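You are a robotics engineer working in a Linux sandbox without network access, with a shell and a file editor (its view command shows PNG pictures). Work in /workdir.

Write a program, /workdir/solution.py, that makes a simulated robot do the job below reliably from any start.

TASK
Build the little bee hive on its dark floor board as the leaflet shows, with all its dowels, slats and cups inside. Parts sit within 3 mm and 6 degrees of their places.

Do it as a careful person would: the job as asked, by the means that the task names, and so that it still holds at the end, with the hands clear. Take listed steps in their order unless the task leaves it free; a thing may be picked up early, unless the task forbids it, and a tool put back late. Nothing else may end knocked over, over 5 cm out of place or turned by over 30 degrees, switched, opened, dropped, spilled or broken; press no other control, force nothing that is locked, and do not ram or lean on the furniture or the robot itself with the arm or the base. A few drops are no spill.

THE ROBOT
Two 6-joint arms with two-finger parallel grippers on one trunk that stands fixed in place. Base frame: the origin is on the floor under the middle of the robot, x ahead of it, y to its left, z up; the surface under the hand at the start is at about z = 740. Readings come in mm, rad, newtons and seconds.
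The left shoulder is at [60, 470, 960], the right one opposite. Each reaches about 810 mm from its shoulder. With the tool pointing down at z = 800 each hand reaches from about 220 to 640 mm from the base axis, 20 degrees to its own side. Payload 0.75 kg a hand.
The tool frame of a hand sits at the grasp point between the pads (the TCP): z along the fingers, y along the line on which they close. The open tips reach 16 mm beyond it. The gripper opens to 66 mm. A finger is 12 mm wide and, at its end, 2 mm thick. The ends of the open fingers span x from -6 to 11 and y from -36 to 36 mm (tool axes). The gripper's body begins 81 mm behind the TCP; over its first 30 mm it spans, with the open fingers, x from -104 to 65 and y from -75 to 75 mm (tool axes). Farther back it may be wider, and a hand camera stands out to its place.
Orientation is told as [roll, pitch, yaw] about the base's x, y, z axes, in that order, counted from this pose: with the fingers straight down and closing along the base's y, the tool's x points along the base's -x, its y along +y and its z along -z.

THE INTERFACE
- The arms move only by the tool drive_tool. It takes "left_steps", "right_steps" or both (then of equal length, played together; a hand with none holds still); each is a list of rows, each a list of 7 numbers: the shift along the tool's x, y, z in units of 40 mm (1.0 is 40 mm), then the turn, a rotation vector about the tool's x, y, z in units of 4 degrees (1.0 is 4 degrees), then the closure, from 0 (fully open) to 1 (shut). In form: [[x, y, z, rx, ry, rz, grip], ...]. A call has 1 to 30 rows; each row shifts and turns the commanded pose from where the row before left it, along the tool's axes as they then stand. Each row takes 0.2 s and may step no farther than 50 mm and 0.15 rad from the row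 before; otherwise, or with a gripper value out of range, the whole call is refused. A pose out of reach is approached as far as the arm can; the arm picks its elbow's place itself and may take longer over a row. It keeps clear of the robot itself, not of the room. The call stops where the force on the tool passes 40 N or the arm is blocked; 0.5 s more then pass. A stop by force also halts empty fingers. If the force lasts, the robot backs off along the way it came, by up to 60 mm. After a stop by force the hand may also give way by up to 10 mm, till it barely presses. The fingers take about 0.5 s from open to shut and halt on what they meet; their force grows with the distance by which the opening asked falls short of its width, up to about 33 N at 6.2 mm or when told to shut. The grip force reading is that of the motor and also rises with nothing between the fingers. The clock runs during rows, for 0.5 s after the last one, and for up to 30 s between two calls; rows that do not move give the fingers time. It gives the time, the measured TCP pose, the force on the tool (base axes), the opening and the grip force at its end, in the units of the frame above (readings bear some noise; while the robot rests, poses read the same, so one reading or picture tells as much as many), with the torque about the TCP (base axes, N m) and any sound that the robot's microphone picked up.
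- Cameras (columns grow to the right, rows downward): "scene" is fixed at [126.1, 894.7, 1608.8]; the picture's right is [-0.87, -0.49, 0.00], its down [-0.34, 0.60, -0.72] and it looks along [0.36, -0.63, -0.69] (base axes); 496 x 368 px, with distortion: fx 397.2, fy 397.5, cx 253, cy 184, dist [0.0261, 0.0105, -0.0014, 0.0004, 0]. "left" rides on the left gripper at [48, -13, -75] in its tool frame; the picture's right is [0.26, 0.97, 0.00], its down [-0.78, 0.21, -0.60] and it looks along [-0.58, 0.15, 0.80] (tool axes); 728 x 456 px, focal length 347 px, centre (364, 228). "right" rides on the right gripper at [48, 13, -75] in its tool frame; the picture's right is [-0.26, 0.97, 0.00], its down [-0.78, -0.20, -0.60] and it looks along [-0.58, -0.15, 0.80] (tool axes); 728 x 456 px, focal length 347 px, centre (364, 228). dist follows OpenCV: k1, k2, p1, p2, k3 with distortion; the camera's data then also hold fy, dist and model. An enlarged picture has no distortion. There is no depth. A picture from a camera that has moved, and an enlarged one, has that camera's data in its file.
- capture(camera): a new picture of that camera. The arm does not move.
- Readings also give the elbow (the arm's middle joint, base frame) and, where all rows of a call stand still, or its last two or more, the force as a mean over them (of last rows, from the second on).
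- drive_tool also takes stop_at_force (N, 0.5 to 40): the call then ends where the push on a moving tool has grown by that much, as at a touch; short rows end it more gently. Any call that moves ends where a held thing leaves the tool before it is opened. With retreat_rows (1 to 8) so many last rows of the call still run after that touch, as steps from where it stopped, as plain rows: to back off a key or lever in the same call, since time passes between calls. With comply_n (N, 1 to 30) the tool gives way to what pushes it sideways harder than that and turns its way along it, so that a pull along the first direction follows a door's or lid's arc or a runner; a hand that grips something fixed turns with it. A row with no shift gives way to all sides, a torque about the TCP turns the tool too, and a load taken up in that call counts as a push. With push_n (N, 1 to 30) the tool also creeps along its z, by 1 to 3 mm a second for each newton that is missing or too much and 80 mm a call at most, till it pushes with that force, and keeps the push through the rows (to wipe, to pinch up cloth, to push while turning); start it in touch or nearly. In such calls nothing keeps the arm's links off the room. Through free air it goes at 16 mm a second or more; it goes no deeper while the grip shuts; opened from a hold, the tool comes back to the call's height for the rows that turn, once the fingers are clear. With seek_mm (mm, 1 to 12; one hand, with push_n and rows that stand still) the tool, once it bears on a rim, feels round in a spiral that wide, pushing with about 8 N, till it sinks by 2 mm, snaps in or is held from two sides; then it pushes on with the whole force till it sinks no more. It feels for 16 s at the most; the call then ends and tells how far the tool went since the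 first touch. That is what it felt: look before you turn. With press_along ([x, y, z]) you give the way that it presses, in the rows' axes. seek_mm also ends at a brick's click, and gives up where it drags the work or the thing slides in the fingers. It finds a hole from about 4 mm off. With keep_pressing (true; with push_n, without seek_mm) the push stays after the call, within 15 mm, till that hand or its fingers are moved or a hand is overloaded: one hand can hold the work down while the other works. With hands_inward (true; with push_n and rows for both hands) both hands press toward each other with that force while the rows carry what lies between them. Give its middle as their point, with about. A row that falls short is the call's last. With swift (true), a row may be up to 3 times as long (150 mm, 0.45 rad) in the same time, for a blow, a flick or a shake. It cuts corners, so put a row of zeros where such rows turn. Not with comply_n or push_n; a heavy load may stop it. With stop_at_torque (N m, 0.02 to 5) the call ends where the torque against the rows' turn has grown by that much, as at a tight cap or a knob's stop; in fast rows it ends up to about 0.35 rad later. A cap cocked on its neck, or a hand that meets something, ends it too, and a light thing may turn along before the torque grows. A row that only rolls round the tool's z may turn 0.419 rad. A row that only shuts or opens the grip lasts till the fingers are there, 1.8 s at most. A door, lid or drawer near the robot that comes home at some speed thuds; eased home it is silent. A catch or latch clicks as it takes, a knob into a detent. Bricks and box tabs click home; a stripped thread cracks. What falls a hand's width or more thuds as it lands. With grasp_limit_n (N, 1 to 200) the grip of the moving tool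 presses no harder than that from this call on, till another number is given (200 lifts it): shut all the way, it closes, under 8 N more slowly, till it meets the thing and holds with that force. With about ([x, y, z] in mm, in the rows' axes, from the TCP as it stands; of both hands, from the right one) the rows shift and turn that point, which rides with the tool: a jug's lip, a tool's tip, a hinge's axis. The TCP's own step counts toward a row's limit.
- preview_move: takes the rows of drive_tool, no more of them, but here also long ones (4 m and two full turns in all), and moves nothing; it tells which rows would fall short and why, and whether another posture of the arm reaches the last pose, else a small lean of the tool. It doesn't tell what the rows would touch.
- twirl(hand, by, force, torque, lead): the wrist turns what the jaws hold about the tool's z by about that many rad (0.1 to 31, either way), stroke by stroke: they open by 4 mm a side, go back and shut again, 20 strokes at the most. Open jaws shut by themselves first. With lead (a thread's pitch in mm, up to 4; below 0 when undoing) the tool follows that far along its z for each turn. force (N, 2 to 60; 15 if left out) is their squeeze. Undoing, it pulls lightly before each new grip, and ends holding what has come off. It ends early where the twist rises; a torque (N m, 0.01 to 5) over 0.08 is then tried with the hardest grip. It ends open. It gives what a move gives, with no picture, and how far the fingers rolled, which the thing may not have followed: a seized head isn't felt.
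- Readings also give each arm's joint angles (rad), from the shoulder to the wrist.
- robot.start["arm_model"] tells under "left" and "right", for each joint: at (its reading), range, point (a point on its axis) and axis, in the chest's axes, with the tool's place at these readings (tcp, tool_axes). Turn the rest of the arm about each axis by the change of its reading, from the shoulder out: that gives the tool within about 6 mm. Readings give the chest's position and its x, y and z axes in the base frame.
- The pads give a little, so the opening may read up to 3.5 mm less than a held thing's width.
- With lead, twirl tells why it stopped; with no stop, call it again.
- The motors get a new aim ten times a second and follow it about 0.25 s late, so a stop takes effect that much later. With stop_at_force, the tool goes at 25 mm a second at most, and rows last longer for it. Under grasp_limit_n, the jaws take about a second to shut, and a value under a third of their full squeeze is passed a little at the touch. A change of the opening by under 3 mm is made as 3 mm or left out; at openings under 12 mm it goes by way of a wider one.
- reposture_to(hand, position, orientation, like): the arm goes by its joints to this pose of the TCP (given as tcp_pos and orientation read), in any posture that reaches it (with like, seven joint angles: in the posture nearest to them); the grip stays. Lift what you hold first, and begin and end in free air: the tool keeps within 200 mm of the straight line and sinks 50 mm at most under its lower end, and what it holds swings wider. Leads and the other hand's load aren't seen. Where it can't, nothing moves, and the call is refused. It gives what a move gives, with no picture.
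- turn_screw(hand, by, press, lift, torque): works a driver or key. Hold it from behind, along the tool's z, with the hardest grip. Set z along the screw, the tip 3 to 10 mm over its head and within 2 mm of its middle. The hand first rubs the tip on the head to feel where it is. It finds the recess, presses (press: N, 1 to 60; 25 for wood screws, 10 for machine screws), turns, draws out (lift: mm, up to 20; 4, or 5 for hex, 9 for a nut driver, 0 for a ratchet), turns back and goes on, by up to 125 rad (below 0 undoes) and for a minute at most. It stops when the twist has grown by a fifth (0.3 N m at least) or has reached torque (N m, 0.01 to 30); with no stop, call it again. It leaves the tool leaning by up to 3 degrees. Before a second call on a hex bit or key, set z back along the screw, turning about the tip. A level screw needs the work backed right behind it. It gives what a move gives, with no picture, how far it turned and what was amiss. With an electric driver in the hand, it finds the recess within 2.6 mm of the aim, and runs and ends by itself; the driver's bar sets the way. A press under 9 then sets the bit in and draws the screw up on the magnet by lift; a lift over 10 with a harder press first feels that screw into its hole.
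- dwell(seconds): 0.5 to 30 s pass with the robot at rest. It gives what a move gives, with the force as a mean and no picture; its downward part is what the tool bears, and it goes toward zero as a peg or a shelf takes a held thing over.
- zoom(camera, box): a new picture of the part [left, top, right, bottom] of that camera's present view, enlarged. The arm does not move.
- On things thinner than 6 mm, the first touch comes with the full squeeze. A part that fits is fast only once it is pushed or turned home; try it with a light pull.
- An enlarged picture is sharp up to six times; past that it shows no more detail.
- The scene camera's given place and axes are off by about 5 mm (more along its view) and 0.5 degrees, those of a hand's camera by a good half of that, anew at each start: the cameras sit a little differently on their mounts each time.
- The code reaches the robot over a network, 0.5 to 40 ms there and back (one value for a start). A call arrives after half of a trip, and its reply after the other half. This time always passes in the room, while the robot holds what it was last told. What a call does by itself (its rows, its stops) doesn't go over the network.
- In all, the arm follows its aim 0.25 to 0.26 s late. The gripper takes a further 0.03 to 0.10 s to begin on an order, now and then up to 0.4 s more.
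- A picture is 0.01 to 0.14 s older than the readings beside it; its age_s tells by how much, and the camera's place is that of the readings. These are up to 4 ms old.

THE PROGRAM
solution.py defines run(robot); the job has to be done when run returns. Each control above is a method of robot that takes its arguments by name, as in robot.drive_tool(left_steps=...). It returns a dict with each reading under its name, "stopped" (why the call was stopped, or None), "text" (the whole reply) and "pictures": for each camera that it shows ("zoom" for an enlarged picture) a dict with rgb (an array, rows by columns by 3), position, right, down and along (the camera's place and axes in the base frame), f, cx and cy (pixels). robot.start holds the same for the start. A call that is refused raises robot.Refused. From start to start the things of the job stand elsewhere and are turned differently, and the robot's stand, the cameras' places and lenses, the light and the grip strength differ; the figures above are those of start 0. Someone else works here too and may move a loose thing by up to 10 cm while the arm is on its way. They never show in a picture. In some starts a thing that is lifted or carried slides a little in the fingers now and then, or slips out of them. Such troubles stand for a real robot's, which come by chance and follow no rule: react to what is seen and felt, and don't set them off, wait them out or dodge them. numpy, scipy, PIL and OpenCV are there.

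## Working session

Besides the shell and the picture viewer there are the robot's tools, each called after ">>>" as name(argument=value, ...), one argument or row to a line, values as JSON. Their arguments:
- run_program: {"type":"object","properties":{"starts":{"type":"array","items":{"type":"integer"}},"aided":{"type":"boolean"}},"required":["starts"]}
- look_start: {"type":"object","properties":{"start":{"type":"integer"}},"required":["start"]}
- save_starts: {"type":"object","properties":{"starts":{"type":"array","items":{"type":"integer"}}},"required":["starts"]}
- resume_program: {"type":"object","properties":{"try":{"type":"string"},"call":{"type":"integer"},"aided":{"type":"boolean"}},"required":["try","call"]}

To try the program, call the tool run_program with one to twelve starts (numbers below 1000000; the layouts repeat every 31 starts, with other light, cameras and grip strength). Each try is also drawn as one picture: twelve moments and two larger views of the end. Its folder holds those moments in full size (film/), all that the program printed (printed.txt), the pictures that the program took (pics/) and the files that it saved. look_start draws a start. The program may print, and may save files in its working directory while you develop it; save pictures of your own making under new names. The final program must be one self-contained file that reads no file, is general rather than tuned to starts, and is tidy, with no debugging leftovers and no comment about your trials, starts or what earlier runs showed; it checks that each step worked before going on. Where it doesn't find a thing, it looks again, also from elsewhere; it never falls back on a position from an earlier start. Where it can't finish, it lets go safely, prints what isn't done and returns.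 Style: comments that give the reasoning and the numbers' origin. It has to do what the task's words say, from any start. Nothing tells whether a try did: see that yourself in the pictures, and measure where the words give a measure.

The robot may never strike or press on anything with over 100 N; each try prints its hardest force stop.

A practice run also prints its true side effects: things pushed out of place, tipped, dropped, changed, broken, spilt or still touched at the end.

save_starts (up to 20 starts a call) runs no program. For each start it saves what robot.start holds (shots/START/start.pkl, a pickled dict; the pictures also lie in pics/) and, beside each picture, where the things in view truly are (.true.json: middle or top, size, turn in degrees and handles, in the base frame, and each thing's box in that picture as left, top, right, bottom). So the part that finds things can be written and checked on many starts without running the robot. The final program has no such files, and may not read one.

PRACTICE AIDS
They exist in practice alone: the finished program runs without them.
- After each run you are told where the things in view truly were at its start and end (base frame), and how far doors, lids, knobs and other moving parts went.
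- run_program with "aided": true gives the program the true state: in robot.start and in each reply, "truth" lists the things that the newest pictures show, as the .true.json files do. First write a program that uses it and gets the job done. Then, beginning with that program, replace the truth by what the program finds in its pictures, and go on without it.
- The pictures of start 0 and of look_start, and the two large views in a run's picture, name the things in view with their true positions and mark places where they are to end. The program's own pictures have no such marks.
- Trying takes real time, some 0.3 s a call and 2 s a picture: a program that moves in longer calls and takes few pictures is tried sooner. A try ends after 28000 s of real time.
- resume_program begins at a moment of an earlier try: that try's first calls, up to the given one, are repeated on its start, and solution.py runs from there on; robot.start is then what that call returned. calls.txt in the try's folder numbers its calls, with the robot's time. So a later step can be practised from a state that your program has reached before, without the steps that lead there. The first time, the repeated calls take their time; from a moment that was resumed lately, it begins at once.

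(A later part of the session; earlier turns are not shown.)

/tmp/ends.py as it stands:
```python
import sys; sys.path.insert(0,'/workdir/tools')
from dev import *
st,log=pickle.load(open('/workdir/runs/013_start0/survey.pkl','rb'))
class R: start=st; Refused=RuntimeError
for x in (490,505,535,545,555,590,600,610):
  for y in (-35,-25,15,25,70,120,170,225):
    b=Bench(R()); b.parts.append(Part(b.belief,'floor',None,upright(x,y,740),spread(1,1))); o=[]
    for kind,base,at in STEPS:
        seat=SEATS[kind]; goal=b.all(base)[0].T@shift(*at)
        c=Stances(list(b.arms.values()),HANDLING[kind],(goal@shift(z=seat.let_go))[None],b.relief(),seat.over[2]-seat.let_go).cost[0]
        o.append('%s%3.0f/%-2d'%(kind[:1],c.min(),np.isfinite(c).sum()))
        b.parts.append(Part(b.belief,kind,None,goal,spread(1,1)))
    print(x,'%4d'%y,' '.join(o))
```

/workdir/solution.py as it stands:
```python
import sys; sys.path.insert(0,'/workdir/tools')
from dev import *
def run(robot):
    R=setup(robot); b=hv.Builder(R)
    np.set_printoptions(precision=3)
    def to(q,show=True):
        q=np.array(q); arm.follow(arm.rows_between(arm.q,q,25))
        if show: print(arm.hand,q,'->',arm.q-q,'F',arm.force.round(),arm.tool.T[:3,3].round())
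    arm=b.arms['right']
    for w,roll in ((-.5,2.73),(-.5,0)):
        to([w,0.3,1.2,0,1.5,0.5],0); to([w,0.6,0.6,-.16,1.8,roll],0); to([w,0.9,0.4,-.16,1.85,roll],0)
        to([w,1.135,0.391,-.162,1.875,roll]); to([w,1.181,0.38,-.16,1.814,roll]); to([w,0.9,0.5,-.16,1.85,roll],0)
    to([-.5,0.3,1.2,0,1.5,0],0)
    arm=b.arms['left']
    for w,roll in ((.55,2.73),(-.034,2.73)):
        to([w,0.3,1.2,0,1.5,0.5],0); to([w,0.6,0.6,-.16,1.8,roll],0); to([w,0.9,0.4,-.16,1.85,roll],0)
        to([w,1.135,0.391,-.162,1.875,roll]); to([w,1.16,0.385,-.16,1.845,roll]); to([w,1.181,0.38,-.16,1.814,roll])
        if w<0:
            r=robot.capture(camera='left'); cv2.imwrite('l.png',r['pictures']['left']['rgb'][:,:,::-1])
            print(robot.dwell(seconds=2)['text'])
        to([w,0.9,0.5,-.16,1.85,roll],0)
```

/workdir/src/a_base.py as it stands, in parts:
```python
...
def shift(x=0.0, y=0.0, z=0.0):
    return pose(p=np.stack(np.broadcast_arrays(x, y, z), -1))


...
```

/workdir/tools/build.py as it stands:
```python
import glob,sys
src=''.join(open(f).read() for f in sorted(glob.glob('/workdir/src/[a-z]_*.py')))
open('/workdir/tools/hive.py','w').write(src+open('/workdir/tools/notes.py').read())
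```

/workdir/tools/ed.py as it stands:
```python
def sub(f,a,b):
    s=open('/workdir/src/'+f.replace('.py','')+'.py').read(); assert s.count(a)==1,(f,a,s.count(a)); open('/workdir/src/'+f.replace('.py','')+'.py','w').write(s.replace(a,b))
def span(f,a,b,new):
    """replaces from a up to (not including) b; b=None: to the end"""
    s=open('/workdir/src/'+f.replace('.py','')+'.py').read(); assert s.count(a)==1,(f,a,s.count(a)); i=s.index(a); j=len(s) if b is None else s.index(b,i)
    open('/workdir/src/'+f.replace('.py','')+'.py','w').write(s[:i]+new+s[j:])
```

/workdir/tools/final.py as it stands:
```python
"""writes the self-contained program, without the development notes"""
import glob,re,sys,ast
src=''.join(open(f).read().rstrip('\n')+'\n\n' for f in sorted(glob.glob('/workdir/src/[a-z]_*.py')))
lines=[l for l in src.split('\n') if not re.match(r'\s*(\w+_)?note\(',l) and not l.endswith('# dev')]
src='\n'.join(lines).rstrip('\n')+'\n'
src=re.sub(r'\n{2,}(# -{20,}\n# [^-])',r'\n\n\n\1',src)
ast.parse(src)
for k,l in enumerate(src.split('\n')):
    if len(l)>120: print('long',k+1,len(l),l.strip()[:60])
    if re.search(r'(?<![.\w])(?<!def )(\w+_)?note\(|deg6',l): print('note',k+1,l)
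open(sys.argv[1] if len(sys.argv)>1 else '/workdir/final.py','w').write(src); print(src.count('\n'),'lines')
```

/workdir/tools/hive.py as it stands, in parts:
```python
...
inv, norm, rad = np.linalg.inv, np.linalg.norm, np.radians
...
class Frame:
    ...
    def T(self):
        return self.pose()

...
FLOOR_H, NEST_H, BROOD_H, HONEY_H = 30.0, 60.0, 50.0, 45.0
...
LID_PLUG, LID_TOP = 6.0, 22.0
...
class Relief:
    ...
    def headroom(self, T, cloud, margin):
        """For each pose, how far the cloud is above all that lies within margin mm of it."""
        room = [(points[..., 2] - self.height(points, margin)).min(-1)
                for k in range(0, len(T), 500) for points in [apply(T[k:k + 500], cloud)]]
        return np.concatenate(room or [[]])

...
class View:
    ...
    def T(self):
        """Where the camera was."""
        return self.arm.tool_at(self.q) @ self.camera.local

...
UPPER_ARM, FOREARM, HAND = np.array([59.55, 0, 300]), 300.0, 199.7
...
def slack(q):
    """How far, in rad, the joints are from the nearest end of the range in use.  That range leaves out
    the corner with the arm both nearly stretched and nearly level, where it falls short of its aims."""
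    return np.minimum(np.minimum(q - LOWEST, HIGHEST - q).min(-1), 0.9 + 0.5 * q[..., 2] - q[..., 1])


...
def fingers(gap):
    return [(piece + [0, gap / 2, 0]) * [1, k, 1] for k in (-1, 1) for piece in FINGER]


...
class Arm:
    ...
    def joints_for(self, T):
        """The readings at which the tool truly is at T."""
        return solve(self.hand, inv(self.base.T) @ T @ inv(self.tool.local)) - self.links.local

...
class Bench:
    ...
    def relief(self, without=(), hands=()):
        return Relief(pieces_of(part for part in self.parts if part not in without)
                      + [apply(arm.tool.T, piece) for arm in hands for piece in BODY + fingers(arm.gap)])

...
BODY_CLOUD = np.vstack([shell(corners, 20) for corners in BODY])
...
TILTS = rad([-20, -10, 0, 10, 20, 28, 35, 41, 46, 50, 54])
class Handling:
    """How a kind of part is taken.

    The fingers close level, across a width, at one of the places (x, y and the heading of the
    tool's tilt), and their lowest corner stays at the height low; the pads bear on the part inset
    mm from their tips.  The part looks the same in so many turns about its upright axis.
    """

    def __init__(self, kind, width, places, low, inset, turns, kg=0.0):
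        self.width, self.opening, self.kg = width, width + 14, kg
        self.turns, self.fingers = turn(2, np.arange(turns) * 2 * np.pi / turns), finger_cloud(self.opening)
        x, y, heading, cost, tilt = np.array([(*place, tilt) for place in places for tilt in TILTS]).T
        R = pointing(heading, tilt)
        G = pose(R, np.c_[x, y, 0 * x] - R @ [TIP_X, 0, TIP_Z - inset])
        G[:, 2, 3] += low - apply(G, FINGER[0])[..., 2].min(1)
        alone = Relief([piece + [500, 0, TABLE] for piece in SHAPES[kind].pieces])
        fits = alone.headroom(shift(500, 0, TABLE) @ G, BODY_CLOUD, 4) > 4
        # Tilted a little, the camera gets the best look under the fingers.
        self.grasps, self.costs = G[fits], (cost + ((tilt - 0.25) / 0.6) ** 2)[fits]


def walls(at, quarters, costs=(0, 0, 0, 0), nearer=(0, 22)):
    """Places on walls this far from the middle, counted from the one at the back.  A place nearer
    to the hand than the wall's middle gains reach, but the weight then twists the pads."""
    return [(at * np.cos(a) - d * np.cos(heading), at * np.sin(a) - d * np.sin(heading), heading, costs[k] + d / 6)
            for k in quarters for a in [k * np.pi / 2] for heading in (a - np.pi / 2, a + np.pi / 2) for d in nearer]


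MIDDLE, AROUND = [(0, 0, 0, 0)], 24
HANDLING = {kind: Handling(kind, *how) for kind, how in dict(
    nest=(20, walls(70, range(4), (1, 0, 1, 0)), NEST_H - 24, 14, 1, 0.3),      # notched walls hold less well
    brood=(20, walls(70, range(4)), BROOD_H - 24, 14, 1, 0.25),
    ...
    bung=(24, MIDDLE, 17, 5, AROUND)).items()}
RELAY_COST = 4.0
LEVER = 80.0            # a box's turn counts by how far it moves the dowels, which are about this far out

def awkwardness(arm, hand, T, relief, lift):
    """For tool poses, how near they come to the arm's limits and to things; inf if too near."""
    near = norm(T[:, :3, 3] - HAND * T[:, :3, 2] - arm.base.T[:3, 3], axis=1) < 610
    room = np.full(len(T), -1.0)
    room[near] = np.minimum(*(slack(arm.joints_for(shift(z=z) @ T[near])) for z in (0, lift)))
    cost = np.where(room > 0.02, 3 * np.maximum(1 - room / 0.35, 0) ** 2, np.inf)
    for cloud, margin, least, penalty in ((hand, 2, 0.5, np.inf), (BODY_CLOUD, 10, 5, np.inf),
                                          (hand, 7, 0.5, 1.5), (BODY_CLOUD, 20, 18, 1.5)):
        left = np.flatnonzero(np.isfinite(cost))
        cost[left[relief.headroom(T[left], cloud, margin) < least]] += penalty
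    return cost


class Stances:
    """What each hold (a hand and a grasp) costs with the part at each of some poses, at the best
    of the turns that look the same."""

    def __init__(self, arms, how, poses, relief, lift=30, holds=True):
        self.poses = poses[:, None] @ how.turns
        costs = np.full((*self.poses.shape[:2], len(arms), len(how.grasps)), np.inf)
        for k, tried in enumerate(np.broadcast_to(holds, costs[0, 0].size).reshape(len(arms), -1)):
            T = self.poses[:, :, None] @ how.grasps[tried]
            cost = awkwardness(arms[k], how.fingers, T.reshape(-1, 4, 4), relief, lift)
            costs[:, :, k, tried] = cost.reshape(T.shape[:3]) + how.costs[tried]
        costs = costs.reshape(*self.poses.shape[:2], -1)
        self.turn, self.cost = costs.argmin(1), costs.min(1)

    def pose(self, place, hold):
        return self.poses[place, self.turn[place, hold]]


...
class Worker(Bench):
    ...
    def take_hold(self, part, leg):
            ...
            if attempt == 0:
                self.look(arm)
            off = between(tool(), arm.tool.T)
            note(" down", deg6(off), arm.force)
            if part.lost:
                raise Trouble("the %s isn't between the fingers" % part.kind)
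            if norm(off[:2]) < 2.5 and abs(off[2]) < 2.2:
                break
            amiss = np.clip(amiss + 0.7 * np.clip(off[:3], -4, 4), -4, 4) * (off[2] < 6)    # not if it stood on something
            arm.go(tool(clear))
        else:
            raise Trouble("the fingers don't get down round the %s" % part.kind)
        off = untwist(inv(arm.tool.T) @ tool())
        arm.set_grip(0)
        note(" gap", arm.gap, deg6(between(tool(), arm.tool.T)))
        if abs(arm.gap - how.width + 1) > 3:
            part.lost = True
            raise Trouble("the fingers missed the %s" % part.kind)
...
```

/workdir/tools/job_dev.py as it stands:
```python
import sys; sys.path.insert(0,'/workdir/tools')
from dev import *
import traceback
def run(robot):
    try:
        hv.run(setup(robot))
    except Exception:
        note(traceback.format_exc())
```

```bash
cd /workdir && cat > /tmp/e2.py <<'EOF'
import sys; sys.path.insert(0,'/workdir/tools')
from ed import *
sub('h_plan','''    tool's tilt), and their lowest corner stays at the height low; the pads bear on the part inset
    mm from their tips.  The part looks the same in so many turns about its upright axis.
''','''    tool's tilt), and their lowest corner stays at one of the heights lows; the pads bear on the part
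    inset mm from their tips.  The part looks the same in so many turns about its upright axis.
''')
sub('h_plan','places, low, inset, turns, kg=0.0):','places, lows, inset, turns, kg=0.0):')
sub('h_plan','''        x, y, heading, cost, tilt = np.array([(*place, tilt) for place in places for tilt in TILTS]).T
''','''        x, y, heading, cost, tilt, low = np.array([(*place, tilt, low) for place in places for tilt in TILTS
                                                   for low in lows]).T
''')
sub('h_plan','''        # Tilted a little, the camera gets the best look under the fingers.
        self.grasps, self.costs = G[fits], (cost + ((tilt - 0.25) / 0.6) ** 2)[fits]
''','''        # Tilted a little, the camera gets the best look under the fingers; a deep grasp holds best.
        self.grasps, self.costs = G[fits], (cost + ((tilt - 0.25) / 0.6) ** 2 + (low - min(lows)) / 2)[fits]
''')
span('h_plan','''    nest=(20, walls(70''','''RELAY_COST = 4.0''','''    nest=(20, walls(70, range(4), (1, 0, 1, 0)), [NEST_H - 24], 14, 1, 0.3),    # notched walls hold less well
    brood=(20, walls(70, range(4)), [BROOD_H - 24], 14, 1, 0.25),
    honey=(20, walls(70, range(4)), [HONEY_H - 24], 14, 1, 0.3),
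    lid=(17, walls(50, (0,)), [LID_TOP + 2.5], 8, 2, 0.26),
    plate=(5, walls(0, (0,), nearer=(0,)), [41], 4, 1),
    slat=(12, [(x, 0, 0, abs(x) / 40) for x in (0, -20, -35)], [2.5], 4, 2),
    dowel=(10, MIDDLE, [18], 5, AROUND),
    cup=(28, MIDDLE, [12, 15, 18], 6, AROUND),      # tilted fingers have little room in the honey box
    bung=(24, MIDDLE, [17], 5, AROUND)).items()}
''')
sub('i_skills','''            amiss = np.clip(amiss + 0.7 * np.clip(off[:3], -4, 4), -4, 4) * (off[2] < 6)    # not if it stood on something
''','''            amiss = np.clip(amiss + 0.7 * off[:3], -3, 3) * (off[2] < 6)        # unless it stood on something
''')
EOF
python3 /tmp/e2.py && python3 tools/build.py && sed -i 's/for x in (490.*/for x in (505,545,555,565,590,600,610,625):/; s/for y in (-35.*/for y in (-80,-35,20,70,120):/' /tmp/ends.py && python3 /tmp/ends.py
```

```text
505  -80 d  0/13 d  0/20 n  0/96 p  0/22 s  2/34 s  0/30 s  2/30 d  0/14 d  0/19 b  0/90 d  0/14 d  0/18 h  0/80 c  0/20 c  0/25 l  0/43 b  0/11
505  -35 d  0/15 d  0/19 n  0/87 p  0/21 s  2/34 s  0/34 s  2/28 d  0/16 d  0/19 b  0/79 d  0/16 d  0/18 h  0/71 c  2/23 c  0/27 l  0/36 b  0/13
505   20 d  0/19 d  0/17 n  0/83 p  0/22 s  2/31 s  0/34 s  2/35 d  0/19 d  0/17 b  0/78 d  0/17 d  0/16 h  0/66 c  0/22 c  1/22 l  0/38 b  0/12
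505   70 d  0/20 d  0/13 n  0/95 p  0/21 s  2/30 s  0/28 s  2/34 d  0/20 d  0/15 b  0/91 d  0/16 d  0/14 h  0/80 c  0/22 c  0/17 l  0/40 b  0/12
505  120 d  0/19 d  0/11 n  0/100 p  0/23 s  2/30 s  0/30 s  2/30 d  0/19 d  0/11 b  0/98 d  0/17 d  0/11 h  0/85 c  0/25 c  0/22 l  0/45 b  0/10
545  -80 d  0/11 d  0/16 n  0/67 p  0/19 s  2/20 s  0/24 s  2/28 d  0/12 d  0/16 b  0/66 d  0/11 d  0/15 h  0/56 c  2/16 c  0/22 l  0/26 b  0/8 
545  -35 d  0/14 d  0/16 n  0/61 p  0/19 s  3/25 s  1/22 s  2/22 d  0/15 d  0/16 b  0/56 d  0/15 d  0/14 h  0/49 c  3/10 c  1/14 l  0/22 b  0/9 
545   20 d  0/16 d  0/14 n  0/60 p  0/18 s  2/20 s  1/25 s  3/24 d  0/16 d  0/15 b  0/53 d  0/15 d  0/14 h  0/46 c  2/15 c  4/9  l  0/21 b  0/9 
545   70 d  0/16 d  0/11 n  0/67 p  0/18 s  2/27 s  0/22 s  2/22 d  0/16 d  0/13 b  0/63 d  0/16 d  0/12 h  0/54 c  0/18 c  2/16 l  0/25 b  0/8 
545  120 d  0/16 d  0/11 n  0/76 p  0/19 s  2/30 s  0/28 s  2/24 d  0/16 d  0/11 b  0/69 d  0/15 d  0/11 h  0/62 c  0/22 c  0/17 l  0/29 b  0/8 
555  -80 d  0/11 d  0/16 n  0/62 p  0/17 s  2/17 s  0/22 s  2/27 d  0/11 d  0/16 b  0/57 d  0/11 d  0/14 h  0/50 c  2/15 c  0/16 l  0/20 b  0/7 
555  -35 d  0/13 d  0/16 n  0/54 p  0/16 s  3/23 s  1/18 s  2/21 d  0/15 d  0/15 b  0/51 d  0/14 d  0/14 h  0/46 c  4/10 c  2/13 l  0/20 b  0/9 
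555   20 d  0/16 d  0/14 n  0/53 p  0/18 s  2/19 s  1/21 s  3/22 d  0/16 d  0/15 b  0/52 d  0/14 d  0/14 h  0/44 c  2/10 c  5/6  l  0/20 b  0/8 
555   70 d  0/16 d  0/11 n  0/62 p  0/17 s  2/26 s  0/20 s  2/19 d  0/16 d  0/12 b  0/56 d  0/14 d  0/12 h  0/50 c  0/16 c  2/10 l  0/20 b  0/6 
555  120 d  0/16 d  0/11 n  0/64 p  0/17 s  2/30 s  0/28 s  2/22 d  0/16 d  0/11 b  0/64 d  0/14 d  0/11 h  0/56 c  0/22 c  0/16 l  0/26 b  0/8 
565  -80 d  0/11 d  0/15 n  0/55 p  0/16 s  2/16 s  0/20 s  2/26 d  0/11 d  0/14 b  0/53 d  0/11 d  0/13 h  0/46 c  3/10 c  0/16 l  0/16 b  0/6 
565  -35 d  0/13 d  0/15 n  0/51 p  0/16 s  3/19 s  1/16 s  2/20 d  0/14 d  0/14 b  0/48 d  0/13 d  0/13 h  0/40 c  4/7  c  2/10 l  0/18 b  0/6 
565   20 d  0/15 d  0/14 n  0/52 p  0/16 s  2/17 s  1/19 s  3/17 d  0/15 d  0/14 b  0/46 d  0/13 d  0/14 h  0/40 c  4/6  c  5/6  l  1/18 b  1/8 
565   70 d  0/16 d  0/11 n  0/56 p  0/16 s  2/24 s  0/20 s  3/16 d  0/16 d  0/11 b  0/51 d  0/12 d  0/11 h  0/46 c  1/14 c  3/10 l  0/17 b  0/6 
565  120 d  0/15 d  0/11 n  0/60 p  0/14 s  2/30 s  0/26 s  2/21 d  0/15 d  0/11 b  0/57 d  0/13 d  0/11 h  0/51 c  0/22 c  1/16 l  0/22 b  0/8 
590  -80 d  0/11 d  1/12 n  0/40 p  0/13 s  3/14 s  1/17 s  2/21 d  0/11 d  0/12 b  0/39 d  0/10 d  0/11 h  0/33 c  3/10 c  2/12 l  0/12 b  0/6 
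590  -35 d  0/10 d  0/13 n  0/40 p  0/13 s  4/10 s  2/12 s  2/16 d  0/12 d  0/13 b  0/37 d  0/11 d  0/12 h  0/31 c  5/6  c  7/3  l  1/11 b  1/5 
590   20 d  0/13 d  0/11 n  1/40 p  0/13 s  3/15 s  2/10 s  4/10 d  0/13 d  0/13 b  0/37 d  0/12 d  0/11 h  0/32 cinf/0  c  6/2  l  1/13 b  2/5 
590   70 d  1/12 d  0/11 n  0/40 p  0/13 s  2/20 s  1/16 s  3/12 d  0/12 d  0/11 b  0/38 d  0/12 d  0/10 h  0/32 c  2/10 c  3/7  l  0/11 b  0/5 
590  120 d  0/13 d  0/11 n  0/51 p  0/13 s  2/26 s  0/22 s  2/17 d  0/13 d  0/11 b  0/48 d  0/12 d  0/11 h  0/43 c  1/15 c  3/10 l  0/15 b  0/6 
600  -80 d  0/11 d  1/12 n  0/35 p  0/10 s  3/12 s  1/16 s  2/20 d  0/11 d  0/12 b  0/33 d  0/10 d  0/11 h  0/28 c  4/7  c  3/10 l  1/11 b  0/5 
600  -35 d  0/10 d  1/13 n  1/35 p  0/12 s  5/6  s  2/11 s  2/15 d  0/11 d  0/13 b  0/32 d  0/10 d  0/10 h  0/28 c  5/2  cinf/0  l  1/9  b  2/4 
600   20 d  0/12 d  0/10 n  1/36 p  0/12 s  3/14 s  2/9  s  4/7  d  0/12 d  0/11 b  0/33 d  0/12 d  0/10 h  1/28 cinf/0  c  7/2  l  1/9  b  2/4 
600   70 d  1/12 d  0/11 n  0/34 p  0/12 s  2/18 s  1/15 s  3/11 d  0/12 d  0/10 b  0/34 d  0/10 d  0/10 h  0/27 c  5/6  c  4/7  l  1/11 b  0/5 
600  120 d  0/12 d  0/11 n  0/46 p  0/12 s  2/24 s  0/20 s  2/17 d  0/12 d  0/11 b  0/44 d  0/12 d  0/11 h  0/37 c  2/15 c  3/10 l  0/14 b  0/6 
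610  -80 d  0/11 d  1/11 n  0/31 p  0/10 s  3/11 s  1/15 s  2/18 d  0/10 d  0/11 b  0/28 d  0/10 d  0/10 h  0/24 c  4/7  c  5/6  l  1/10 b  0/5 
610  -35 d  0/10 d  1/10 n  1/30 p  0/11 s  5/3  s  2/9  s  3/14 d  0/10 d  0/10 b  0/27 d  0/8  d  0/10 h  0/25 c  6/2  cinf/0  l  1/7  b  2/4 
610   20 d  0/11 d  0/9  n  1/31 p  1/10 s  3/12 s  3/5  s  4/5  d  0/12 d  0/10 b  1/29 d  0/10 d  0/9  h  1/25 cinf/0  cinf/0  l  2/6  b  2/2 
610   70 d  1/12 d  0/10 n  0/28 p  0/9  s  2/17 s  1/14 s  4/9  d  1/10 d  0/10 b  0/26 d  0/10 d  0/10 h  0/22 c  5/5  c  5/6  l  1/9  b  1/5 
610  120 d  0/12 d  0/11 n  0/44 p  0/12 s  2/22 s  0/18 s  2/15 d  0/12 d  0/11 b  0/41 d  0/10 d  0/11 h  0/35 c  2/13 c  3/10 l  0/13 b  0/6 
625  -80 d  0/10 d  1/10 n  0/26 p  0/8  s  4/9  s  1/14 s  2/17 d  0/10 d  1/10 b  0/22 d  0/10 d  1/9  h  0/21 c  5/6  c  6/4  l  1/8  b  1/5 
625  -35 d  0/8  d  1/9  n  1/22 p  1/8  sinf/0  s  2/6  s  3/12 d  0/8  d  0/10 b  1/22 d  0/8  d  0/10 h  1/18 cinf/0  cinf/0  l  4/4  b  2/2 
625   20 d  1/8  d  0/8  n  1/24 p  1/8  s  3/11 s  3/3  s  5/2  d  0/9  d  0/8  b  1/24 d  0/9  d  0/8  h  1/18 cinf/0  cinf/0  l  5/2  b  4/2 
625   70 d  1/10 d  0/10 n  0/24 p  0/8  s  2/16 s  1/12 s  4/5  d  1/10 d  0/10 b  0/22 d  1/10 d  0/9  h  0/19 c  6/2  c  5/4  l  1/7  b  1/4 
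625  120 d  1/9  d  0/11 n  0/37 p  0/10 s  2/20 s  1/17 s  3/14 d  0/9  d  0/11 b  0/36 d  0/9  d  0/10 h  0/30 c  3/8  c  3/9  l  1/11 b  0/5 
```

```bash
cd /workdir && cat > /tmp/e3.py <<'EOF'
import sys; sys.path.insert(0,'/workdir/tools')
from ed import *
span('h_plan','def awkwardness(','class Stances:','''def awkwardness(arm, hand, T, relief, lift, daring=False):
    """For tool poses, how near they come to the arm's limits and to things; inf if too near.
    With daring, a pose that leaves next to no room only costs as much as three relays."""
    near = norm(T[:, :3, 3] - HAND * T[:, :3, 2] - arm.base.T[:3, 3], axis=1) < 610
    room = np.full(len(T), -1.0)
    room[near] = np.minimum(*(slack(arm.joints_for(shift(z=z) @ T[near])) for z in (0, lift)))
    cost = np.where(room > 0.02, 3 * np.maximum(1 - room / 0.35, 0) ** 2, np.inf)
    tight = 3 * RELAY_COST if daring else np.inf
    limits = [(hand, 2, 0.5, tight), (BODY_CLOUD, 10, 5, tight), (hand, 7, 0.5, 1.5), (BODY_CLOUD, 20, 18, 1.5)]
    for cloud, margin, least, penalty in [(hand, 0, -1, np.inf), (BODY_CLOUD, 4, 1, np.inf)] * daring + limits:
        left = np.flatnonzero(np.isfinite(cost))
        cost[left[relief.headroom(T[left], cloud, margin) < least]] += penalty
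    return cost


''')
sub('h_plan','''    of the turns that look the same."""
''','''    of the turns that look the same.  Where there is no choice of pose, tight holds are dared."""
''')
sub('h_plan','T.reshape(-1, 4, 4), relief, lift)','T.reshape(-1, 4, 4), relief, lift, len(poses) == 1)')
EOF
python3 /tmp/e3.py && python3 tools/build.py && sed -i 's/for x in (505.*/for x in (590,600,610,625):/; s/for y in (-80.*/for y in (-35,20,70):/' /tmp/ends.py && python3 /tmp/ends.py; (python3 tools/dry.py 0 1 2 3 9 10 | cut -c1-250) & (python3 tools/dry.py 4 11 13 14 15 7 | cut -c1-250); wait
```

```text
590  -35 d  0/10 d  0/13 n  0/40 p  0/13 s  4/10 s  2/12 s  2/16 d  0/12 d  0/13 b  0/37 d  0/11 d  0/12 h  0/31 c  5/9  c  7/6  l  1/11 b  1/7 
590   20 d  0/13 d  0/12 n  1/40 p  0/13 s  3/15 s  2/10 s  4/10 d  0/13 d  0/13 b  0/37 d  0/12 d  0/11 h  0/32 c 18/2  c  6/3  l  1/13 b  2/7 
590   70 d  1/12 d  0/11 n  0/40 p  0/13 s  2/20 s  1/16 s  3/12 d  0/12 d  0/11 b  0/38 d  0/12 d  0/10 h  0/32 c  2/12 c  3/9  l  0/11 b  0/5 
600  -35 d  0/10 d  1/13 n  1/35 p  0/12 s  5/6  s  2/11 s  2/15 d  0/11 d  0/13 b  0/32 d  0/10 d  0/10 h  0/28 c  5/3  c 18/4  l  1/9  b  2/6 
600   20 d  0/12 d  0/10 n  1/36 p  0/12 s  3/14 s  2/9  s  4/7  d  0/12 d  0/11 b  0/33 d  0/12 d  0/10 h  1/28 c 19/1  c  7/3  l  1/9  b  2/6 
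600   70 d  1/12 d  0/11 n  0/34 p  0/12 s  2/18 s  1/15 s  3/11 d  0/12 d  0/10 b  0/34 d  0/10 d  0/10 h  0/27 c  5/10 c  4/9  l  1/11 b  0/5 
610  -35 d  0/10 d  1/10 n  1/30 p  0/11 s  5/3  s  2/9  s  3/14 d  0/10 d  0/10 b  0/27 d  0/8  d  0/10 h  0/25 c  6/3  c 19/1  l  1/7  b  2/5 
610   20 d  0/12 d  0/9  n  1/31 p  1/10 s  3/12 s  3/5  s  4/5  d  0/12 d  0/10 b  1/29 d  0/10 d  0/9  h  1/25 c 21/1  c 20/2  l  2/6  b  2/5 
610   70 d  1/12 d  0/10 n  0/28 p  0/9  s  2/17 s  1/14 s  4/9  d  1/10 d  0/10 b  0/26 d  0/10 d  0/10 h  0/22 c  5/9  c  5/9  l  1/9  b  1/5 
625  -35 d  0/8  d  1/10 n  1/22 p  1/8  sinf/0  s  2/6  s  3/12 d  0/8  d  0/10 b  1/22 d  0/8  d  0/10 h  1/18 c 20/2  cinf/0  l  4/4  b  2/3 
625   20 d  1/9  d  0/8  n  1/24 p  1/8  s  3/11 s  3/3  s  5/2  d  0/9  d  0/8  b  1/24 d  0/9  d  0/8  h  1/18 cinf/0  cinf/0  l  5/2  b  4/4 
625   70 d  1/10 d  0/10 n  0/24 p  0/8  s  2/16 s  1/12 s  4/5  d  1/10 d  0/10 b  0/22 d  1/10 d  0/9  h  0/19 c  6/4  c  5/6  l  1/7  b  1/4 
4 33s 444 580  doR10 doL20 neL35 plR-10 slR10L35 slR10R35 slR-20 doR20 doL20 brL10R20 doL46 doL20 hoR41R20 cuR35 cuR28 liR35 buL46
11 11s 401 504  doR20 doL10 neL28 plL0 slR41 slR35 slR35 doL28 doL10 brL10 doL28 doL10 hoR10R20 cuL20 cuR28 liR28 buL28
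13 21s 417 538  doR10 doL10 neL20 plL10 slR10L20 slR35 slR20 doR20 doL10 brL10 doL28 doL10 hoR10R20 cuL28 cuR28 liR28 buL28
14 48s 462 620  doL28 doL10 neL20 plL10 slR10L20 slR10L28 slR46 doL28 doL10 brL10 doL28 doL20 hoR35L20 cuR10L28 cuR10L28 liR50 buL28
15 19s 413 514  doR10 doL20 neL35 plR20 slR41 slR35 slR-20 doR20 doL20 brL10L35 doL46 doL20 hoR10R20 cuR35 cuR28 liR28 buL41
7 36s 445 569  doL28 doL10 neL41 plL10 slL35 slR10L20 slR46 doL28 doL10 brL10 doL28 doL10 hoR10R50 cuR20L28 cuR10L28 liR54 buL28
0 36s 443 579  doL35 doL10 neL10 plL0 slL20 slL35 slR10L10 doL10 doL10 brL10 doL20 doL20 hoR50 cuR10L10 cuR10L10 liR10L10 buL10
1 32s 429 563  doL10 doL10 neL10 plL20 slL28 slL35 slR10L10 doL10 doL10 brL10 doL20 doL20 hoR41 cuR10L10 cuR10L10 liR50 buL20
2 53s 474 627  doL10 doL10 neL10 plL10 slR10L10 slR10L10 slR10L10 doL10 doL10 brL10 doL20 doL20 hoR50 cuR10L10 cuR10L10 liR10L10 buL10
3 34s 416 549  doR20 doL10 neL20 plL10 slR10L28 slR41 slR35 doL35 doL10 brL20 doL35 doL10 hoR35 cuR10L28 cuR41 liR41 buL35
9 29s 415 516  doL35 doL10 neL10 plL10 slL20 slL20 slR10L10 doL10 doL10 brL10 doL10 doL20 hoR50 cuL35 cuR10L10 liR54 buL35
10 47s 504 666  doL28 doL10 neL20L20 plL10 slR20L20 slR20L28 slR20L35 doL28 doL10 brL41 doL28 doL10 hoR41L20 cuR10L28 cuR10L28 liR20L28 buL28
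```

```bash
cd /workdir && python3 tools/final.py && cp tools/job_dev.py solution.py && rm -rf old/src036 && cp -r src old/src036 && df -h /workdir | tail -1
```

```text
2153 lines
/dev/vda        252G   11G   71G  14% /
```

>>> run_program(
  starts=[20,21,22,23,24,25,26,27,28,29,30,127],
)

```text
start 20: the program ran to its end; ended at 1345 s after 856 calls; force stops 0; side effects: none; picture: runs/036_start20/film.png
truly, at the start (base frame, mm): nest box middle [526.0, 293.0, 770.0], turned -93.0 degrees; brood box middle [559.0, 539.0, 765.0], turned 84.0 degrees; honey box middle [623.0, -149.0, 762.0], turned -78.0 degrees; hive lid middle [594.0, -412.0, 759.0], turned 78.0 degrees; hive dowel middle [317.0, 317.0, 755.0], turned 60.0 degrees; hive dowel middle [363.0, 85.0, 755.0], turned -118.0 degrees; hive dowel middle [362.0, 150.0, 755.0], turned -3.0 degrees; hive dowel middle [385.0, 395.0, 755.0], turned 103.0 degrees; hive dowel middle [321.0, 110.0, 755.0], turned 80.0 degrees; hive dowel middle [273.0, 50.0, 755.0], turned -52.0 degrees; entrance plate middle [337.0, -2.0, 765.0], turned 71.0 degrees; bamboo slat middle [430.0, -95.0, 756.0], turned -100.0 degrees; bamboo slat middle [423.0, -136.0, 756.0], turned -100.0 degrees; bamboo slat middle [416.0, -177.0, 756.0], turned -100.0 degrees; feeder cup middle [383.0, -288.0, 753.0], turned -177.0 degrees; feeder cup middle [428.0, -353.0, 753.0], turned 139.0 degrees
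truly, at the end (base frame, mm): nest box middle [494.0, 70.0, 800.0], turned -90.0 degrees; brood box middle [500.0, 71.0, 855.0], turned -90.0 degrees; honey box middle [499.0, 69.0, 902.0], turned -90.0 degrees; hive lid middle [498.0, 70.0, 939.0], turned 90.0 degrees; entrance plate middle [408.0, 69.0, 799.0], turned -90.0 degrees; vent bung middle [498.0, 70.0, 941.0], turned -36.0 degrees
The hive is built.

start 21: the program ran to its end; ended at 1303 s after 837 calls; force stops 0; side effects: none; picture: runs/036_start21/film.png
truly, at the start (base frame, mm): nest box middle [625.0, 395.0, 770.0], turned -87.0 degrees; brood box middle [506.0, 619.0, 765.0], turned -100.0 degrees; honey box middle [652.0, -46.0, 762.0], turned -89.0 degrees; hive lid middle [483.0, -281.0, 759.0], turned -80.0 degrees; hive dowel middle [461.0, 493.0, 755.0], turned 157.0 degrees; hive dowel middle [417.0, 75.0, 755.0], turned 137.0 degrees; hive dowel middle [485.0, 346.0, 755.0], turned -23.0 degrees; hive dowel middle [504.0, 464.0, 755.0], turned -117.0 degrees; hive dowel middle [396.0, 225.0, 755.0], turned -158.0 degrees; hive dowel middle [700.0, 524.0, 755.0], turned -79.0 degrees; entrance plate middle [343.0, 583.0, 765.0], turned -94.0 degrees; bamboo slat middle [423.0, 17.0, 756.0], turned -87.0 degrees; bamboo slat middle [425.0, -24.0, 756.0], turned -87.0 degrees; bamboo slat middle [427.0, -66.0, 756.0], turned -87.0 degrees; feeder cup middle [399.0, -127.0, 753.0], turned 6.0 degrees; feeder cup middle [369.0, 93.0, 753.0], turned -20.0 degrees
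truly, at the end (base frame, mm): nest box middle [544.0, 171.0, 800.0], turned -90.0 degrees; brood box middle [549.0, 170.0, 855.0], turned -90.0 degrees; honey box middle [550.0, 171.0, 902.0], turned -90.0 degrees; hive lid middle [550.0, 171.0, 939.0], turned 90.0 degrees; entrance plate middle [458.0, 172.0, 799.0], turned -90.0 degrees; vent bung middle [551.0, 170.0, 941.0], turned -100.0 degrees
The hive is built.

start 22: the program ran to its end; ended at 1064 s after 700 calls; force stops 0; side effects: none; picture: runs/036_start22/film.png
truly, at the start (base frame, mm): nest box middle [526.0, 232.0, 770.0], turned -79.0 degrees; brood box middle [556.0, 438.0, 765.0], turned 1.0 degrees; honey box middle [552.0, -197.0, 762.0], turned -89.0 degrees; hive lid middle [414.0, -445.0, 759.0], turned 53.0 degrees; hive dowel middle [308.0, 75.0, 755.0], turned -39.0 degrees; hive dowel middle [303.0, 1.0, 755.0], turned 83.0 degrees; hive dowel middle [363.0, 73.0, 755.0], turned -14.0 degrees; hive dowel middle [344.0, 382.0, 755.0], turned 170.0 degrees; hive dowel middle [271.0, 278.0, 755.0], turned -144.0 degrees; hive dowel middle [282.0, 403.0, 755.0], turned -142.0 degrees; entrance plate middle [348.0, 513.0, 765.0], turned 39.0 degrees; bamboo slat middle [364.0, -164.0, 756.0], turned -113.0 degrees; bamboo slat middle [348.0, -202.0, 756.0], turned -113.0 degrees; bamboo slat middle [333.0, -240.0, 756.0], turned -113.0 degrees; feeder cup middle [312.0, -64.0, 753.0], turned 75.0 degrees; feeder cup middle [699.0, -229.0, 753.0], turned -76.0 degrees
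truly, at the end (base frame, mm): nest box middle [495.0, 19.0, 800.0], turned -90.0 degrees; brood box middle [499.0, 20.0, 855.0], turned -90.0 degrees; honey box middle [500.0, 20.0, 902.0], turned -90.0 degrees; hive lid middle [500.0, 19.0, 939.0], turned -90.0 degrees; entrance plate middle [410.0, 19.0, 799.0], turned -90.0 degrees; vent bung middle [500.0, 19.0, 941.0], turned -46.0 degrees
The hive is built.

start 23: the program ran to its end; ended at 1313 s after 831 calls; force stops 0; side effects: none; picture: runs/036_start23/film.png
truly, at the start (base frame, mm): nest box middle [562.0, 330.0, 770.0], turned -93.0 degrees; brood box middle [490.0, 560.0, 765.0], turned -100.0 degrees; honey box middle [606.0, -99.0, 762.0], turned -77.0 degrees; hive lid middle [501.0, -360.0, 759.0], turned -1.0 degrees; hive dowel middle [445.0, 241.0, 755.0], turned -175.0 degrees; hive dowel middle [438.0, 313.0, 755.0], turned -40.0 degrees; hive dowel middle [298.0, 301.0, 755.0], turned -141.0 degrees; hive dowel middle [286.0, 361.0, 755.0], turned -18.0 degrees; hive dowel middle [314.0, 137.0, 755.0], turned -154.0 degrees; hive dowel middle [267.0, 146.0, 755.0], turned 78.0 degrees; entrance plate middle [332.0, 186.0, 765.0], turned 102.0 degrees; bamboo slat middle [341.0, -22.0, 756.0], turned -84.0 degrees; bamboo slat middle [345.0, -63.0, 756.0], turned -84.0 degrees; bamboo slat middle [350.0, -104.0, 756.0], turned -84.0 degrees; feeder cup middle [310.0, 53.0, 753.0], turned -12.0 degrees; feeder cup middle [364.0, -184.0, 753.0], turned -111.0 degrees
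truly, at the end (base frame, mm): nest box middle [494.0, 120.0, 800.0], turned -90.0 degrees; brood box middle [499.0, 120.0, 855.0], turned -90.0 degrees; honey box middle [499.0, 120.0, 902.0], turned -90.0 degrees; hive lid middle [500.0, 120.0, 939.0], turned 90.0 degrees; entrance plate middle [408.0, 121.0, 799.0], turned -91.0 degrees; vent bung middle [500.0, 120.0, 941.0], turned -164.0 degrees
The hive is built.

start 24: the program ran to its end; ended at 1428 s after 897 calls; force stops 0; side effects: none; picture: runs/036_start24/film.png
truly, at the start (base frame, mm): nest box middle [564.0, 405.0, 770.0], turned -82.0 degrees; brood box middle [492.0, 672.0, 765.0], turned 3.0 degrees; honey box middle [630.0, -51.0, 762.0], turned -76.0 degrees; hive lid middle [521.0, -255.0, 759.0], turned 93.0 degrees; hive dowel middle [324.0, 118.0, 755.0], turned -67.0 degrees; hive dowel middle [297.0, 199.0, 755.0], turned -161.0 degrees; hive dowel middle [273.0, 428.0, 755.0], turned 16.0 degrees; hive dowel middle [530.0, 526.0, 755.0], turned -168.0 degrees; hive dowel middle [278.0, 237.0, 755.0], turned 26.0 degrees; hive dowel middle [321.0, 571.0, 755.0], turned -121.0 degrees; entrance plate middle [279.0, 351.0, 765.0], turned -1.0 degrees; bamboo slat middle [412.0, 24.0, 756.0], turned -83.0 degrees; bamboo slat middle [417.0, -17.0, 756.0], turned -83.0 degrees; bamboo slat middle [422.0, -58.0, 756.0], turned -83.0 degrees; feeder cup middle [399.0, -176.0, 753.0], turned -133.0 degrees; feeder cup middle [322.0, -294.0, 753.0], turned -112.0 degrees
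truly, at the end (base frame, mm): nest box middle [494.0, 171.0, 800.0], turned -91.0 degrees; brood box middle [498.0, 171.0, 855.0], turned -91.0 degrees; honey box middle [497.0, 170.0, 902.0], turned -91.0 degrees; hive lid middle [498.0, 171.0, 939.0], turned -90.0 degrees; entrance plate middle [408.0, 172.0, 799.0], turned -91.0 degrees; vent bung middle [498.0, 170.0, 941.0], turned -168.0 degrees
The hive is built.

start 25: the program ran to its end; ended at 1551 s after 1084 calls; force stops 0; side effects: none; picture: runs/036_start25/film.png
truly, at the start (base frame, mm): nest box middle [562.0, 250.0, 770.0], turned -85.0 degrees; brood box middle [498.0, 512.0, 765.0], turned -132.0 degrees; honey box middle [566.0, -189.0, 762.0], turned -90.0 degrees; hive lid middle [598.0, -440.0, 759.0], turned -127.0 degrees; hive dowel middle [447.0, 262.0, 755.0], turned -51.0 degrees; hive dowel middle [278.0, 132.0, 755.0], turned 88.0 degrees; hive dowel middle [358.0, 406.0, 755.0], turned -91.0 degrees; hive dowel middle [344.0, 493.0, 755.0], turned 10.0 degrees; hive dowel middle [334.0, 22.0, 755.0], turned 62.0 degrees; entrance plate middle [342.0, 75.0, 765.0], turned -30.0 degrees; bamboo slat middle [390.0, -155.0, 756.0], turned -87.0 degrees; bamboo slat middle [393.0, -196.0, 756.0], turned -87.0 degrees; bamboo slat middle [395.0, -237.0, 756.0], turned -87.0 degrees; feeder cup middle [422.0, -332.0, 753.0], turned -150.0 degrees; feeder cup middle [374.0, -420.0, 753.0], turned 75.0 degrees; vent bung middle [286.0, 298.0, 754.0], turned 64.0 degrees
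truly, at the end (base frame, mm): nest box middle [494.0, 19.0, 800.0], turned -91.0 degrees; brood box middle [500.0, 20.0, 857.0], turned -90.0 degrees; honey box middle [500.0, 18.0, 905.0], turned -90.0 degrees; hive lid middle [499.0, 18.0, 942.0], turned -90.0 degrees; hive dowel middle [456.0, 90.0, 831.0], turned 104.0 degrees; entrance plate middle [408.0, 20.0, 799.0], turned -91.0 degrees; vent bung middle [500.0, 17.0, 943.0], turned 157.0 degrees
The hive is built.

start 26: the program ran to its end; ended at 1378 s after 844 calls; force stops 0; side effects: none; picture: runs/036_start26/film.png
truly, at the start (base frame, mm): nest box middle [557.0, 354.0, 770.0], turned -107.0 degrees; brood box middle [539.0, 589.0, 765.0], turned -29.0 degrees; honey box middle [559.0, -98.0, 762.0], turned 16.0 degrees; hive lid middle [606.0, -348.0, 759.0], turned -100.0 degrees; hive dowel middle [308.0, 48.0, 755.0], turned -47.0 degrees; hive dowel middle [366.0, 216.0, 755.0], turned -120.0 degrees; hive dowel middle [299.0, 176.0, 755.0], turned 70.0 degrees; hive dowel middle [402.0, 622.0, 755.0], turned -111.0 degrees; hive dowel middle [308.0, 90.0, 755.0], turned -168.0 degrees; hive dowel middle [367.0, 173.0, 755.0], turned 3.0 degrees; entrance plate middle [387.0, 479.0, 765.0], turned -74.0 degrees; bamboo slat middle [334.0, -75.0, 756.0], turned -87.0 degrees; bamboo slat middle [335.0, -117.0, 756.0], turned -87.0 degrees; bamboo slat middle [337.0, -158.0, 756.0], turned -87.0 degrees; feeder cup middle [371.0, -353.0, 753.0], turned 5.0 degrees; feeder cup middle [398.0, -293.0, 753.0], turned 153.0 degrees
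truly, at the end (base frame, mm): nest box middle [494.0, 120.0, 800.0], turned -90.0 degrees; brood box middle [499.0, 120.0, 855.0], turned -90.0 degrees; honey box middle [499.0, 121.0, 902.0], turned -90.0 degrees; hive lid middle [499.0, 121.0, 939.0], turned -90.0 degrees; entrance plate middle [408.0, 121.0, 799.0], turned -91.0 degrees; vent bung middle [500.0, 120.0, 941.0], turned 154.0 degrees
The hive is built.

start 27: the program ran to its end; ended at 1639 s after 988 calls; force stops 0; side effects: none; picture: runs/036_start27/film.png
truly, at the start (base frame, mm): nest box middle [668.0, 334.0, 770.0], turned -93.0 degrees; brood box middle [530.0, 596.0, 765.0], turned -34.0 degrees; honey box middle [644.0, -137.0, 762.0], turned -82.0 degrees; hive lid middle [710.0, -352.0, 759.0], turned -171.0 degrees; hive dowel middle [414.0, 198.0, 755.0], turned -99.0 degrees; hive dowel middle [375.0, 435.0, 755.0], turned 32.0 degrees; hive dowel middle [540.0, 338.0, 755.0], turned -76.0 degrees; hive dowel middle [539.0, -10.0, 755.0], turned -167.0 degrees; hive dowel middle [420.0, 18.0, 755.0], turned -129.0 degrees; hive dowel middle [542.0, 287.0, 755.0], turned -161.0 degrees; entrance plate middle [428.0, 129.0, 765.0], turned -7.0 degrees; bamboo slat middle [447.0, -49.0, 756.0], turned -101.0 degrees; bamboo slat middle [439.0, -90.0, 756.0], turned -101.0 degrees; bamboo slat middle [431.0, -130.0, 756.0], turned -101.0 degrees; feeder cup middle [430.0, -328.0, 753.0], turned -151.0 degrees; feeder cup middle [541.0, -290.0, 753.0], turned -58.0 degrees
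truly, at the end (base frame, mm): nest box middle [593.0, 119.0, 800.0], turned -90.0 degrees; brood box middle [599.0, 120.0, 855.0], turned -90.0 degrees; honey box middle [598.0, 121.0, 902.0], turned -90.0 degrees; hive lid middle [598.0, 120.0, 939.0], turned -90.0 degrees; entrance plate middle [508.0, 120.0, 799.0], turned -90.0 degrees; vent bung middle [598.0, 120.0, 941.0], turned -19.0 degrees
The hive is built.

start 28: the program ran to its end; ended at 1104 s after 731 calls; force stops 0; side effects: none; picture: runs/036_start28/film.png
truly, at the start (base frame, mm): nest box middle [623.0, 234.0, 770.0], turned -76.0 degrees; brood box middle [564.0, 501.0, 765.0], turned -146.0 degrees; honey box middle [660.0, -195.0, 762.0], turned -106.0 degrees; hive lid middle [616.0, -419.0, 759.0], turned 112.0 degrees; hive dowel middle [383.0, 84.0, 755.0], turned -167.0 degrees; hive dowel middle [483.0, 359.0, 755.0], turned -148.0 degrees; hive dowel middle [367.0, 413.0, 755.0], turned 173.0 degrees; hive dowel middle [352.0, 245.0, 755.0], turned -74.0 degrees; hive dowel middle [341.0, 44.0, 755.0], turned 11.0 degrees; hive dowel middle [410.0, 375.0, 755.0], turned -165.0 degrees; entrance plate middle [384.0, 474.0, 765.0], turned 175.0 degrees; bamboo slat middle [405.0, -129.0, 756.0], turned -90.0 degrees; bamboo slat middle [405.0, -170.0, 756.0], turned -90.0 degrees; bamboo slat middle [405.0, -212.0, 756.0], turned -90.0 degrees; feeder cup middle [359.0, -12.0, 753.0], turned -76.0 degrees; feeder cup middle [385.0, -296.0, 753.0], turned -3.0 degrees
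truly, at the end (base frame, mm): nest box middle [544.0, 19.0, 800.0], turned -90.0 degrees; brood box middle [549.0, 19.0, 855.0], turned -90.0 degrees; honey box middle [549.0, 20.0, 902.0], turned -90.0 degrees; hive lid middle [550.0, 19.0, 939.0], turned 90.0 degrees; entrance plate middle [457.0, 20.0, 799.0], turned -90.0 degrees; vent bung middle [550.0, 19.0, 941.0], turned 141.0 degrees
The hive is built.

start 29: the program ran to its end; ended at 1171 s after 756 calls; force stops 0; side effects: none; picture: runs/036_start29/film.png
truly, at the start (base frame, mm): nest box middle [549.0, 259.0, 770.0], turned -64.0 degrees; brood box middle [524.0, 520.0, 765.0], turned -110.0 degrees; honey box middle [612.0, -225.0, 762.0], turned -69.0 degrees; hive lid middle [618.0, -456.0, 759.0], turned 17.0 degrees; hive dowel middle [349.0, 358.0, 755.0], turned -24.0 degrees; hive dowel middle [284.0, 292.0, 755.0], turned -100.0 degrees; hive dowel middle [389.0, 493.0, 755.0], turned -11.0 degrees; hive dowel middle [326.0, 407.0, 755.0], turned -73.0 degrees; entrance plate middle [323.0, -60.0, 765.0], turned -44.0 degrees; bamboo slat middle [380.0, -117.0, 756.0], turned -91.0 degrees; bamboo slat middle [379.0, -158.0, 756.0], turned -91.0 degrees; bamboo slat middle [378.0, -200.0, 756.0], turned -91.0 degrees; feeder cup middle [373.0, -268.0, 753.0], turned 137.0 degrees; feeder cup middle [293.0, -351.0, 753.0], turned -55.0 degrees; vent bung middle [354.0, 90.0, 754.0], turned 27.0 degrees; slat rest middle [379.0, -158.0, 746.0], turned -91.0 degrees
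truly, at the end (base frame, mm): nest box middle [494.0, 19.0, 800.0], turned -91.0 degrees; brood box middle [500.0, 21.0, 855.0], turned -90.0 degrees; honey box middle [499.0, 21.0, 902.0], turned -90.0 degrees; hive lid middle [499.0, 20.0, 939.0], turned 90.0 degrees; entrance plate middle [408.0, 21.0, 799.0], turned -91.0 degrees; vent bung middle [499.0, 20.0, 941.0], turned -51.0 degrees
The hive is built.

start 30: the program ran to its end; ended at 1321 s after 824 calls; force stops 0; side effects: none; picture: runs/036_start30/film.png
truly, at the start (base frame, mm): nest box middle [558.0, 327.0, 770.0], turned -99.0 degrees; brood box middle [486.0, 601.0, 765.0], turned -154.0 degrees; honey box middle [565.0, -92.0, 762.0], turned -83.0 degrees; hive lid middle [576.0, -368.0, 759.0], turned 52.0 degrees; hive dowel middle [348.0, 455.0, 755.0], turned -134.0 degrees; hive dowel middle [350.0, 109.0, 755.0], turned -34.0 degrees; hive dowel middle [302.0, 414.0, 755.0], turned -151.0 degrees; hive dowel middle [262.0, 350.0, 755.0], turned 13.0 degrees; hive dowel middle [333.0, 157.0, 755.0], turned -151.0 degrees; hive dowel middle [285.0, 314.0, 755.0], turned 141.0 degrees; entrance plate middle [298.0, 199.0, 765.0], turned 9.0 degrees; bamboo slat middle [338.0, -66.0, 756.0], turned -74.0 degrees; bamboo slat middle [349.0, -106.0, 756.0], turned -74.0 degrees; bamboo slat middle [360.0, -146.0, 756.0], turned -74.0 degrees; feeder cup middle [304.0, 35.0, 753.0], turned -57.0 degrees; feeder cup middle [358.0, -317.0, 753.0], turned 159.0 degrees
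truly, at the end (base frame, mm): nest box middle [494.0, 121.0, 800.0], turned -90.0 degrees; brood box middle [499.0, 121.0, 855.0], turned -90.0 degrees; honey box middle [499.0, 121.0, 902.0], turned -90.0 degrees; hive lid middle [500.0, 120.0, 939.0], turned 90.0 degrees; entrance plate middle [408.0, 122.0, 799.0], turned -90.0 degrees; vent bung middle [500.0, 119.0, 941.0], turned 136.0 degrees
The hive is built.

start 127: the program ran to its end; ended at 1008 s after 733 calls; force stops 0; side effects: none; picture: runs/036_start127/film.png
truly, at the start (base frame, mm): nest box middle [611.0, 231.0, 770.0], turned -5.0 degrees; brood box middle [569.0, 453.0, 765.0], turned 158.0 degrees; honey box middle [582.0, -188.0, 762.0], turned -94.0 degrees; hive lid middle [626.0, -420.0, 759.0], turned -67.0 degrees; hive dowel middle [327.0, 343.0, 755.0], turned -167.0 degrees; hive dowel middle [357.0, 340.0, 755.0], turned 132.0 degrees; hive dowel middle [413.0, 98.0, 755.0], turned 21.0 degrees; hive dowel middle [425.0, 424.0, 755.0], turned 41.0 degrees; hive dowel middle [336.0, 262.0, 755.0], turned 129.0 degrees; hive dowel middle [311.0, -75.0, 755.0], turned 179.0 degrees; entrance plate middle [409.0, 353.0, 765.0], turned 0.0 degrees; bamboo slat middle [408.0, -148.0, 756.0], turned -105.0 degrees; bamboo slat middle [397.0, -188.0, 756.0], turned -105.0 degrees; bamboo slat middle [386.0, -228.0, 756.0], turned -105.0 degrees; feeder cup middle [461.0, -415.0, 753.0], turned 97.0 degrees; feeder cup middle [465.0, -319.0, 753.0], turned 55.0 degrees
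truly, at the end (base frame, mm): nest box middle [544.0, 19.0, 800.0], turned -90.0 degrees; brood box middle [549.0, 20.0, 855.0], turned -90.0 degrees; honey box middle [582.0, -188.0, 762.0], turned -94.0 degrees; hive lid middle [626.0, -420.0, 759.0], turned -67.0 degrees; hive dowel middle [416.0, 353.0, 745.0], turned 1.0 degrees; entrance plate middle [458.0, 20.0, 799.0], turned -90.0 degrees; bamboo slat middle [549.0, -17.0, 825.0], turned -90.0 degrees; feeder cup middle [461.0, -415.0, 753.0], turned 97.0 degrees; feeder cup middle [465.0, -319.0, 753.0], turned 55.0 degrees; vent bung middle [348.0, 436.0, 754.0], turned 59.0 degrees
Stopped, as no dowel can be found.  Not done: dowel on the brood, dowel on the brood, honey on the brood, cup on the honey, cup on the honey, lid on the honey, bung on the lid, squaring up the stack.
```

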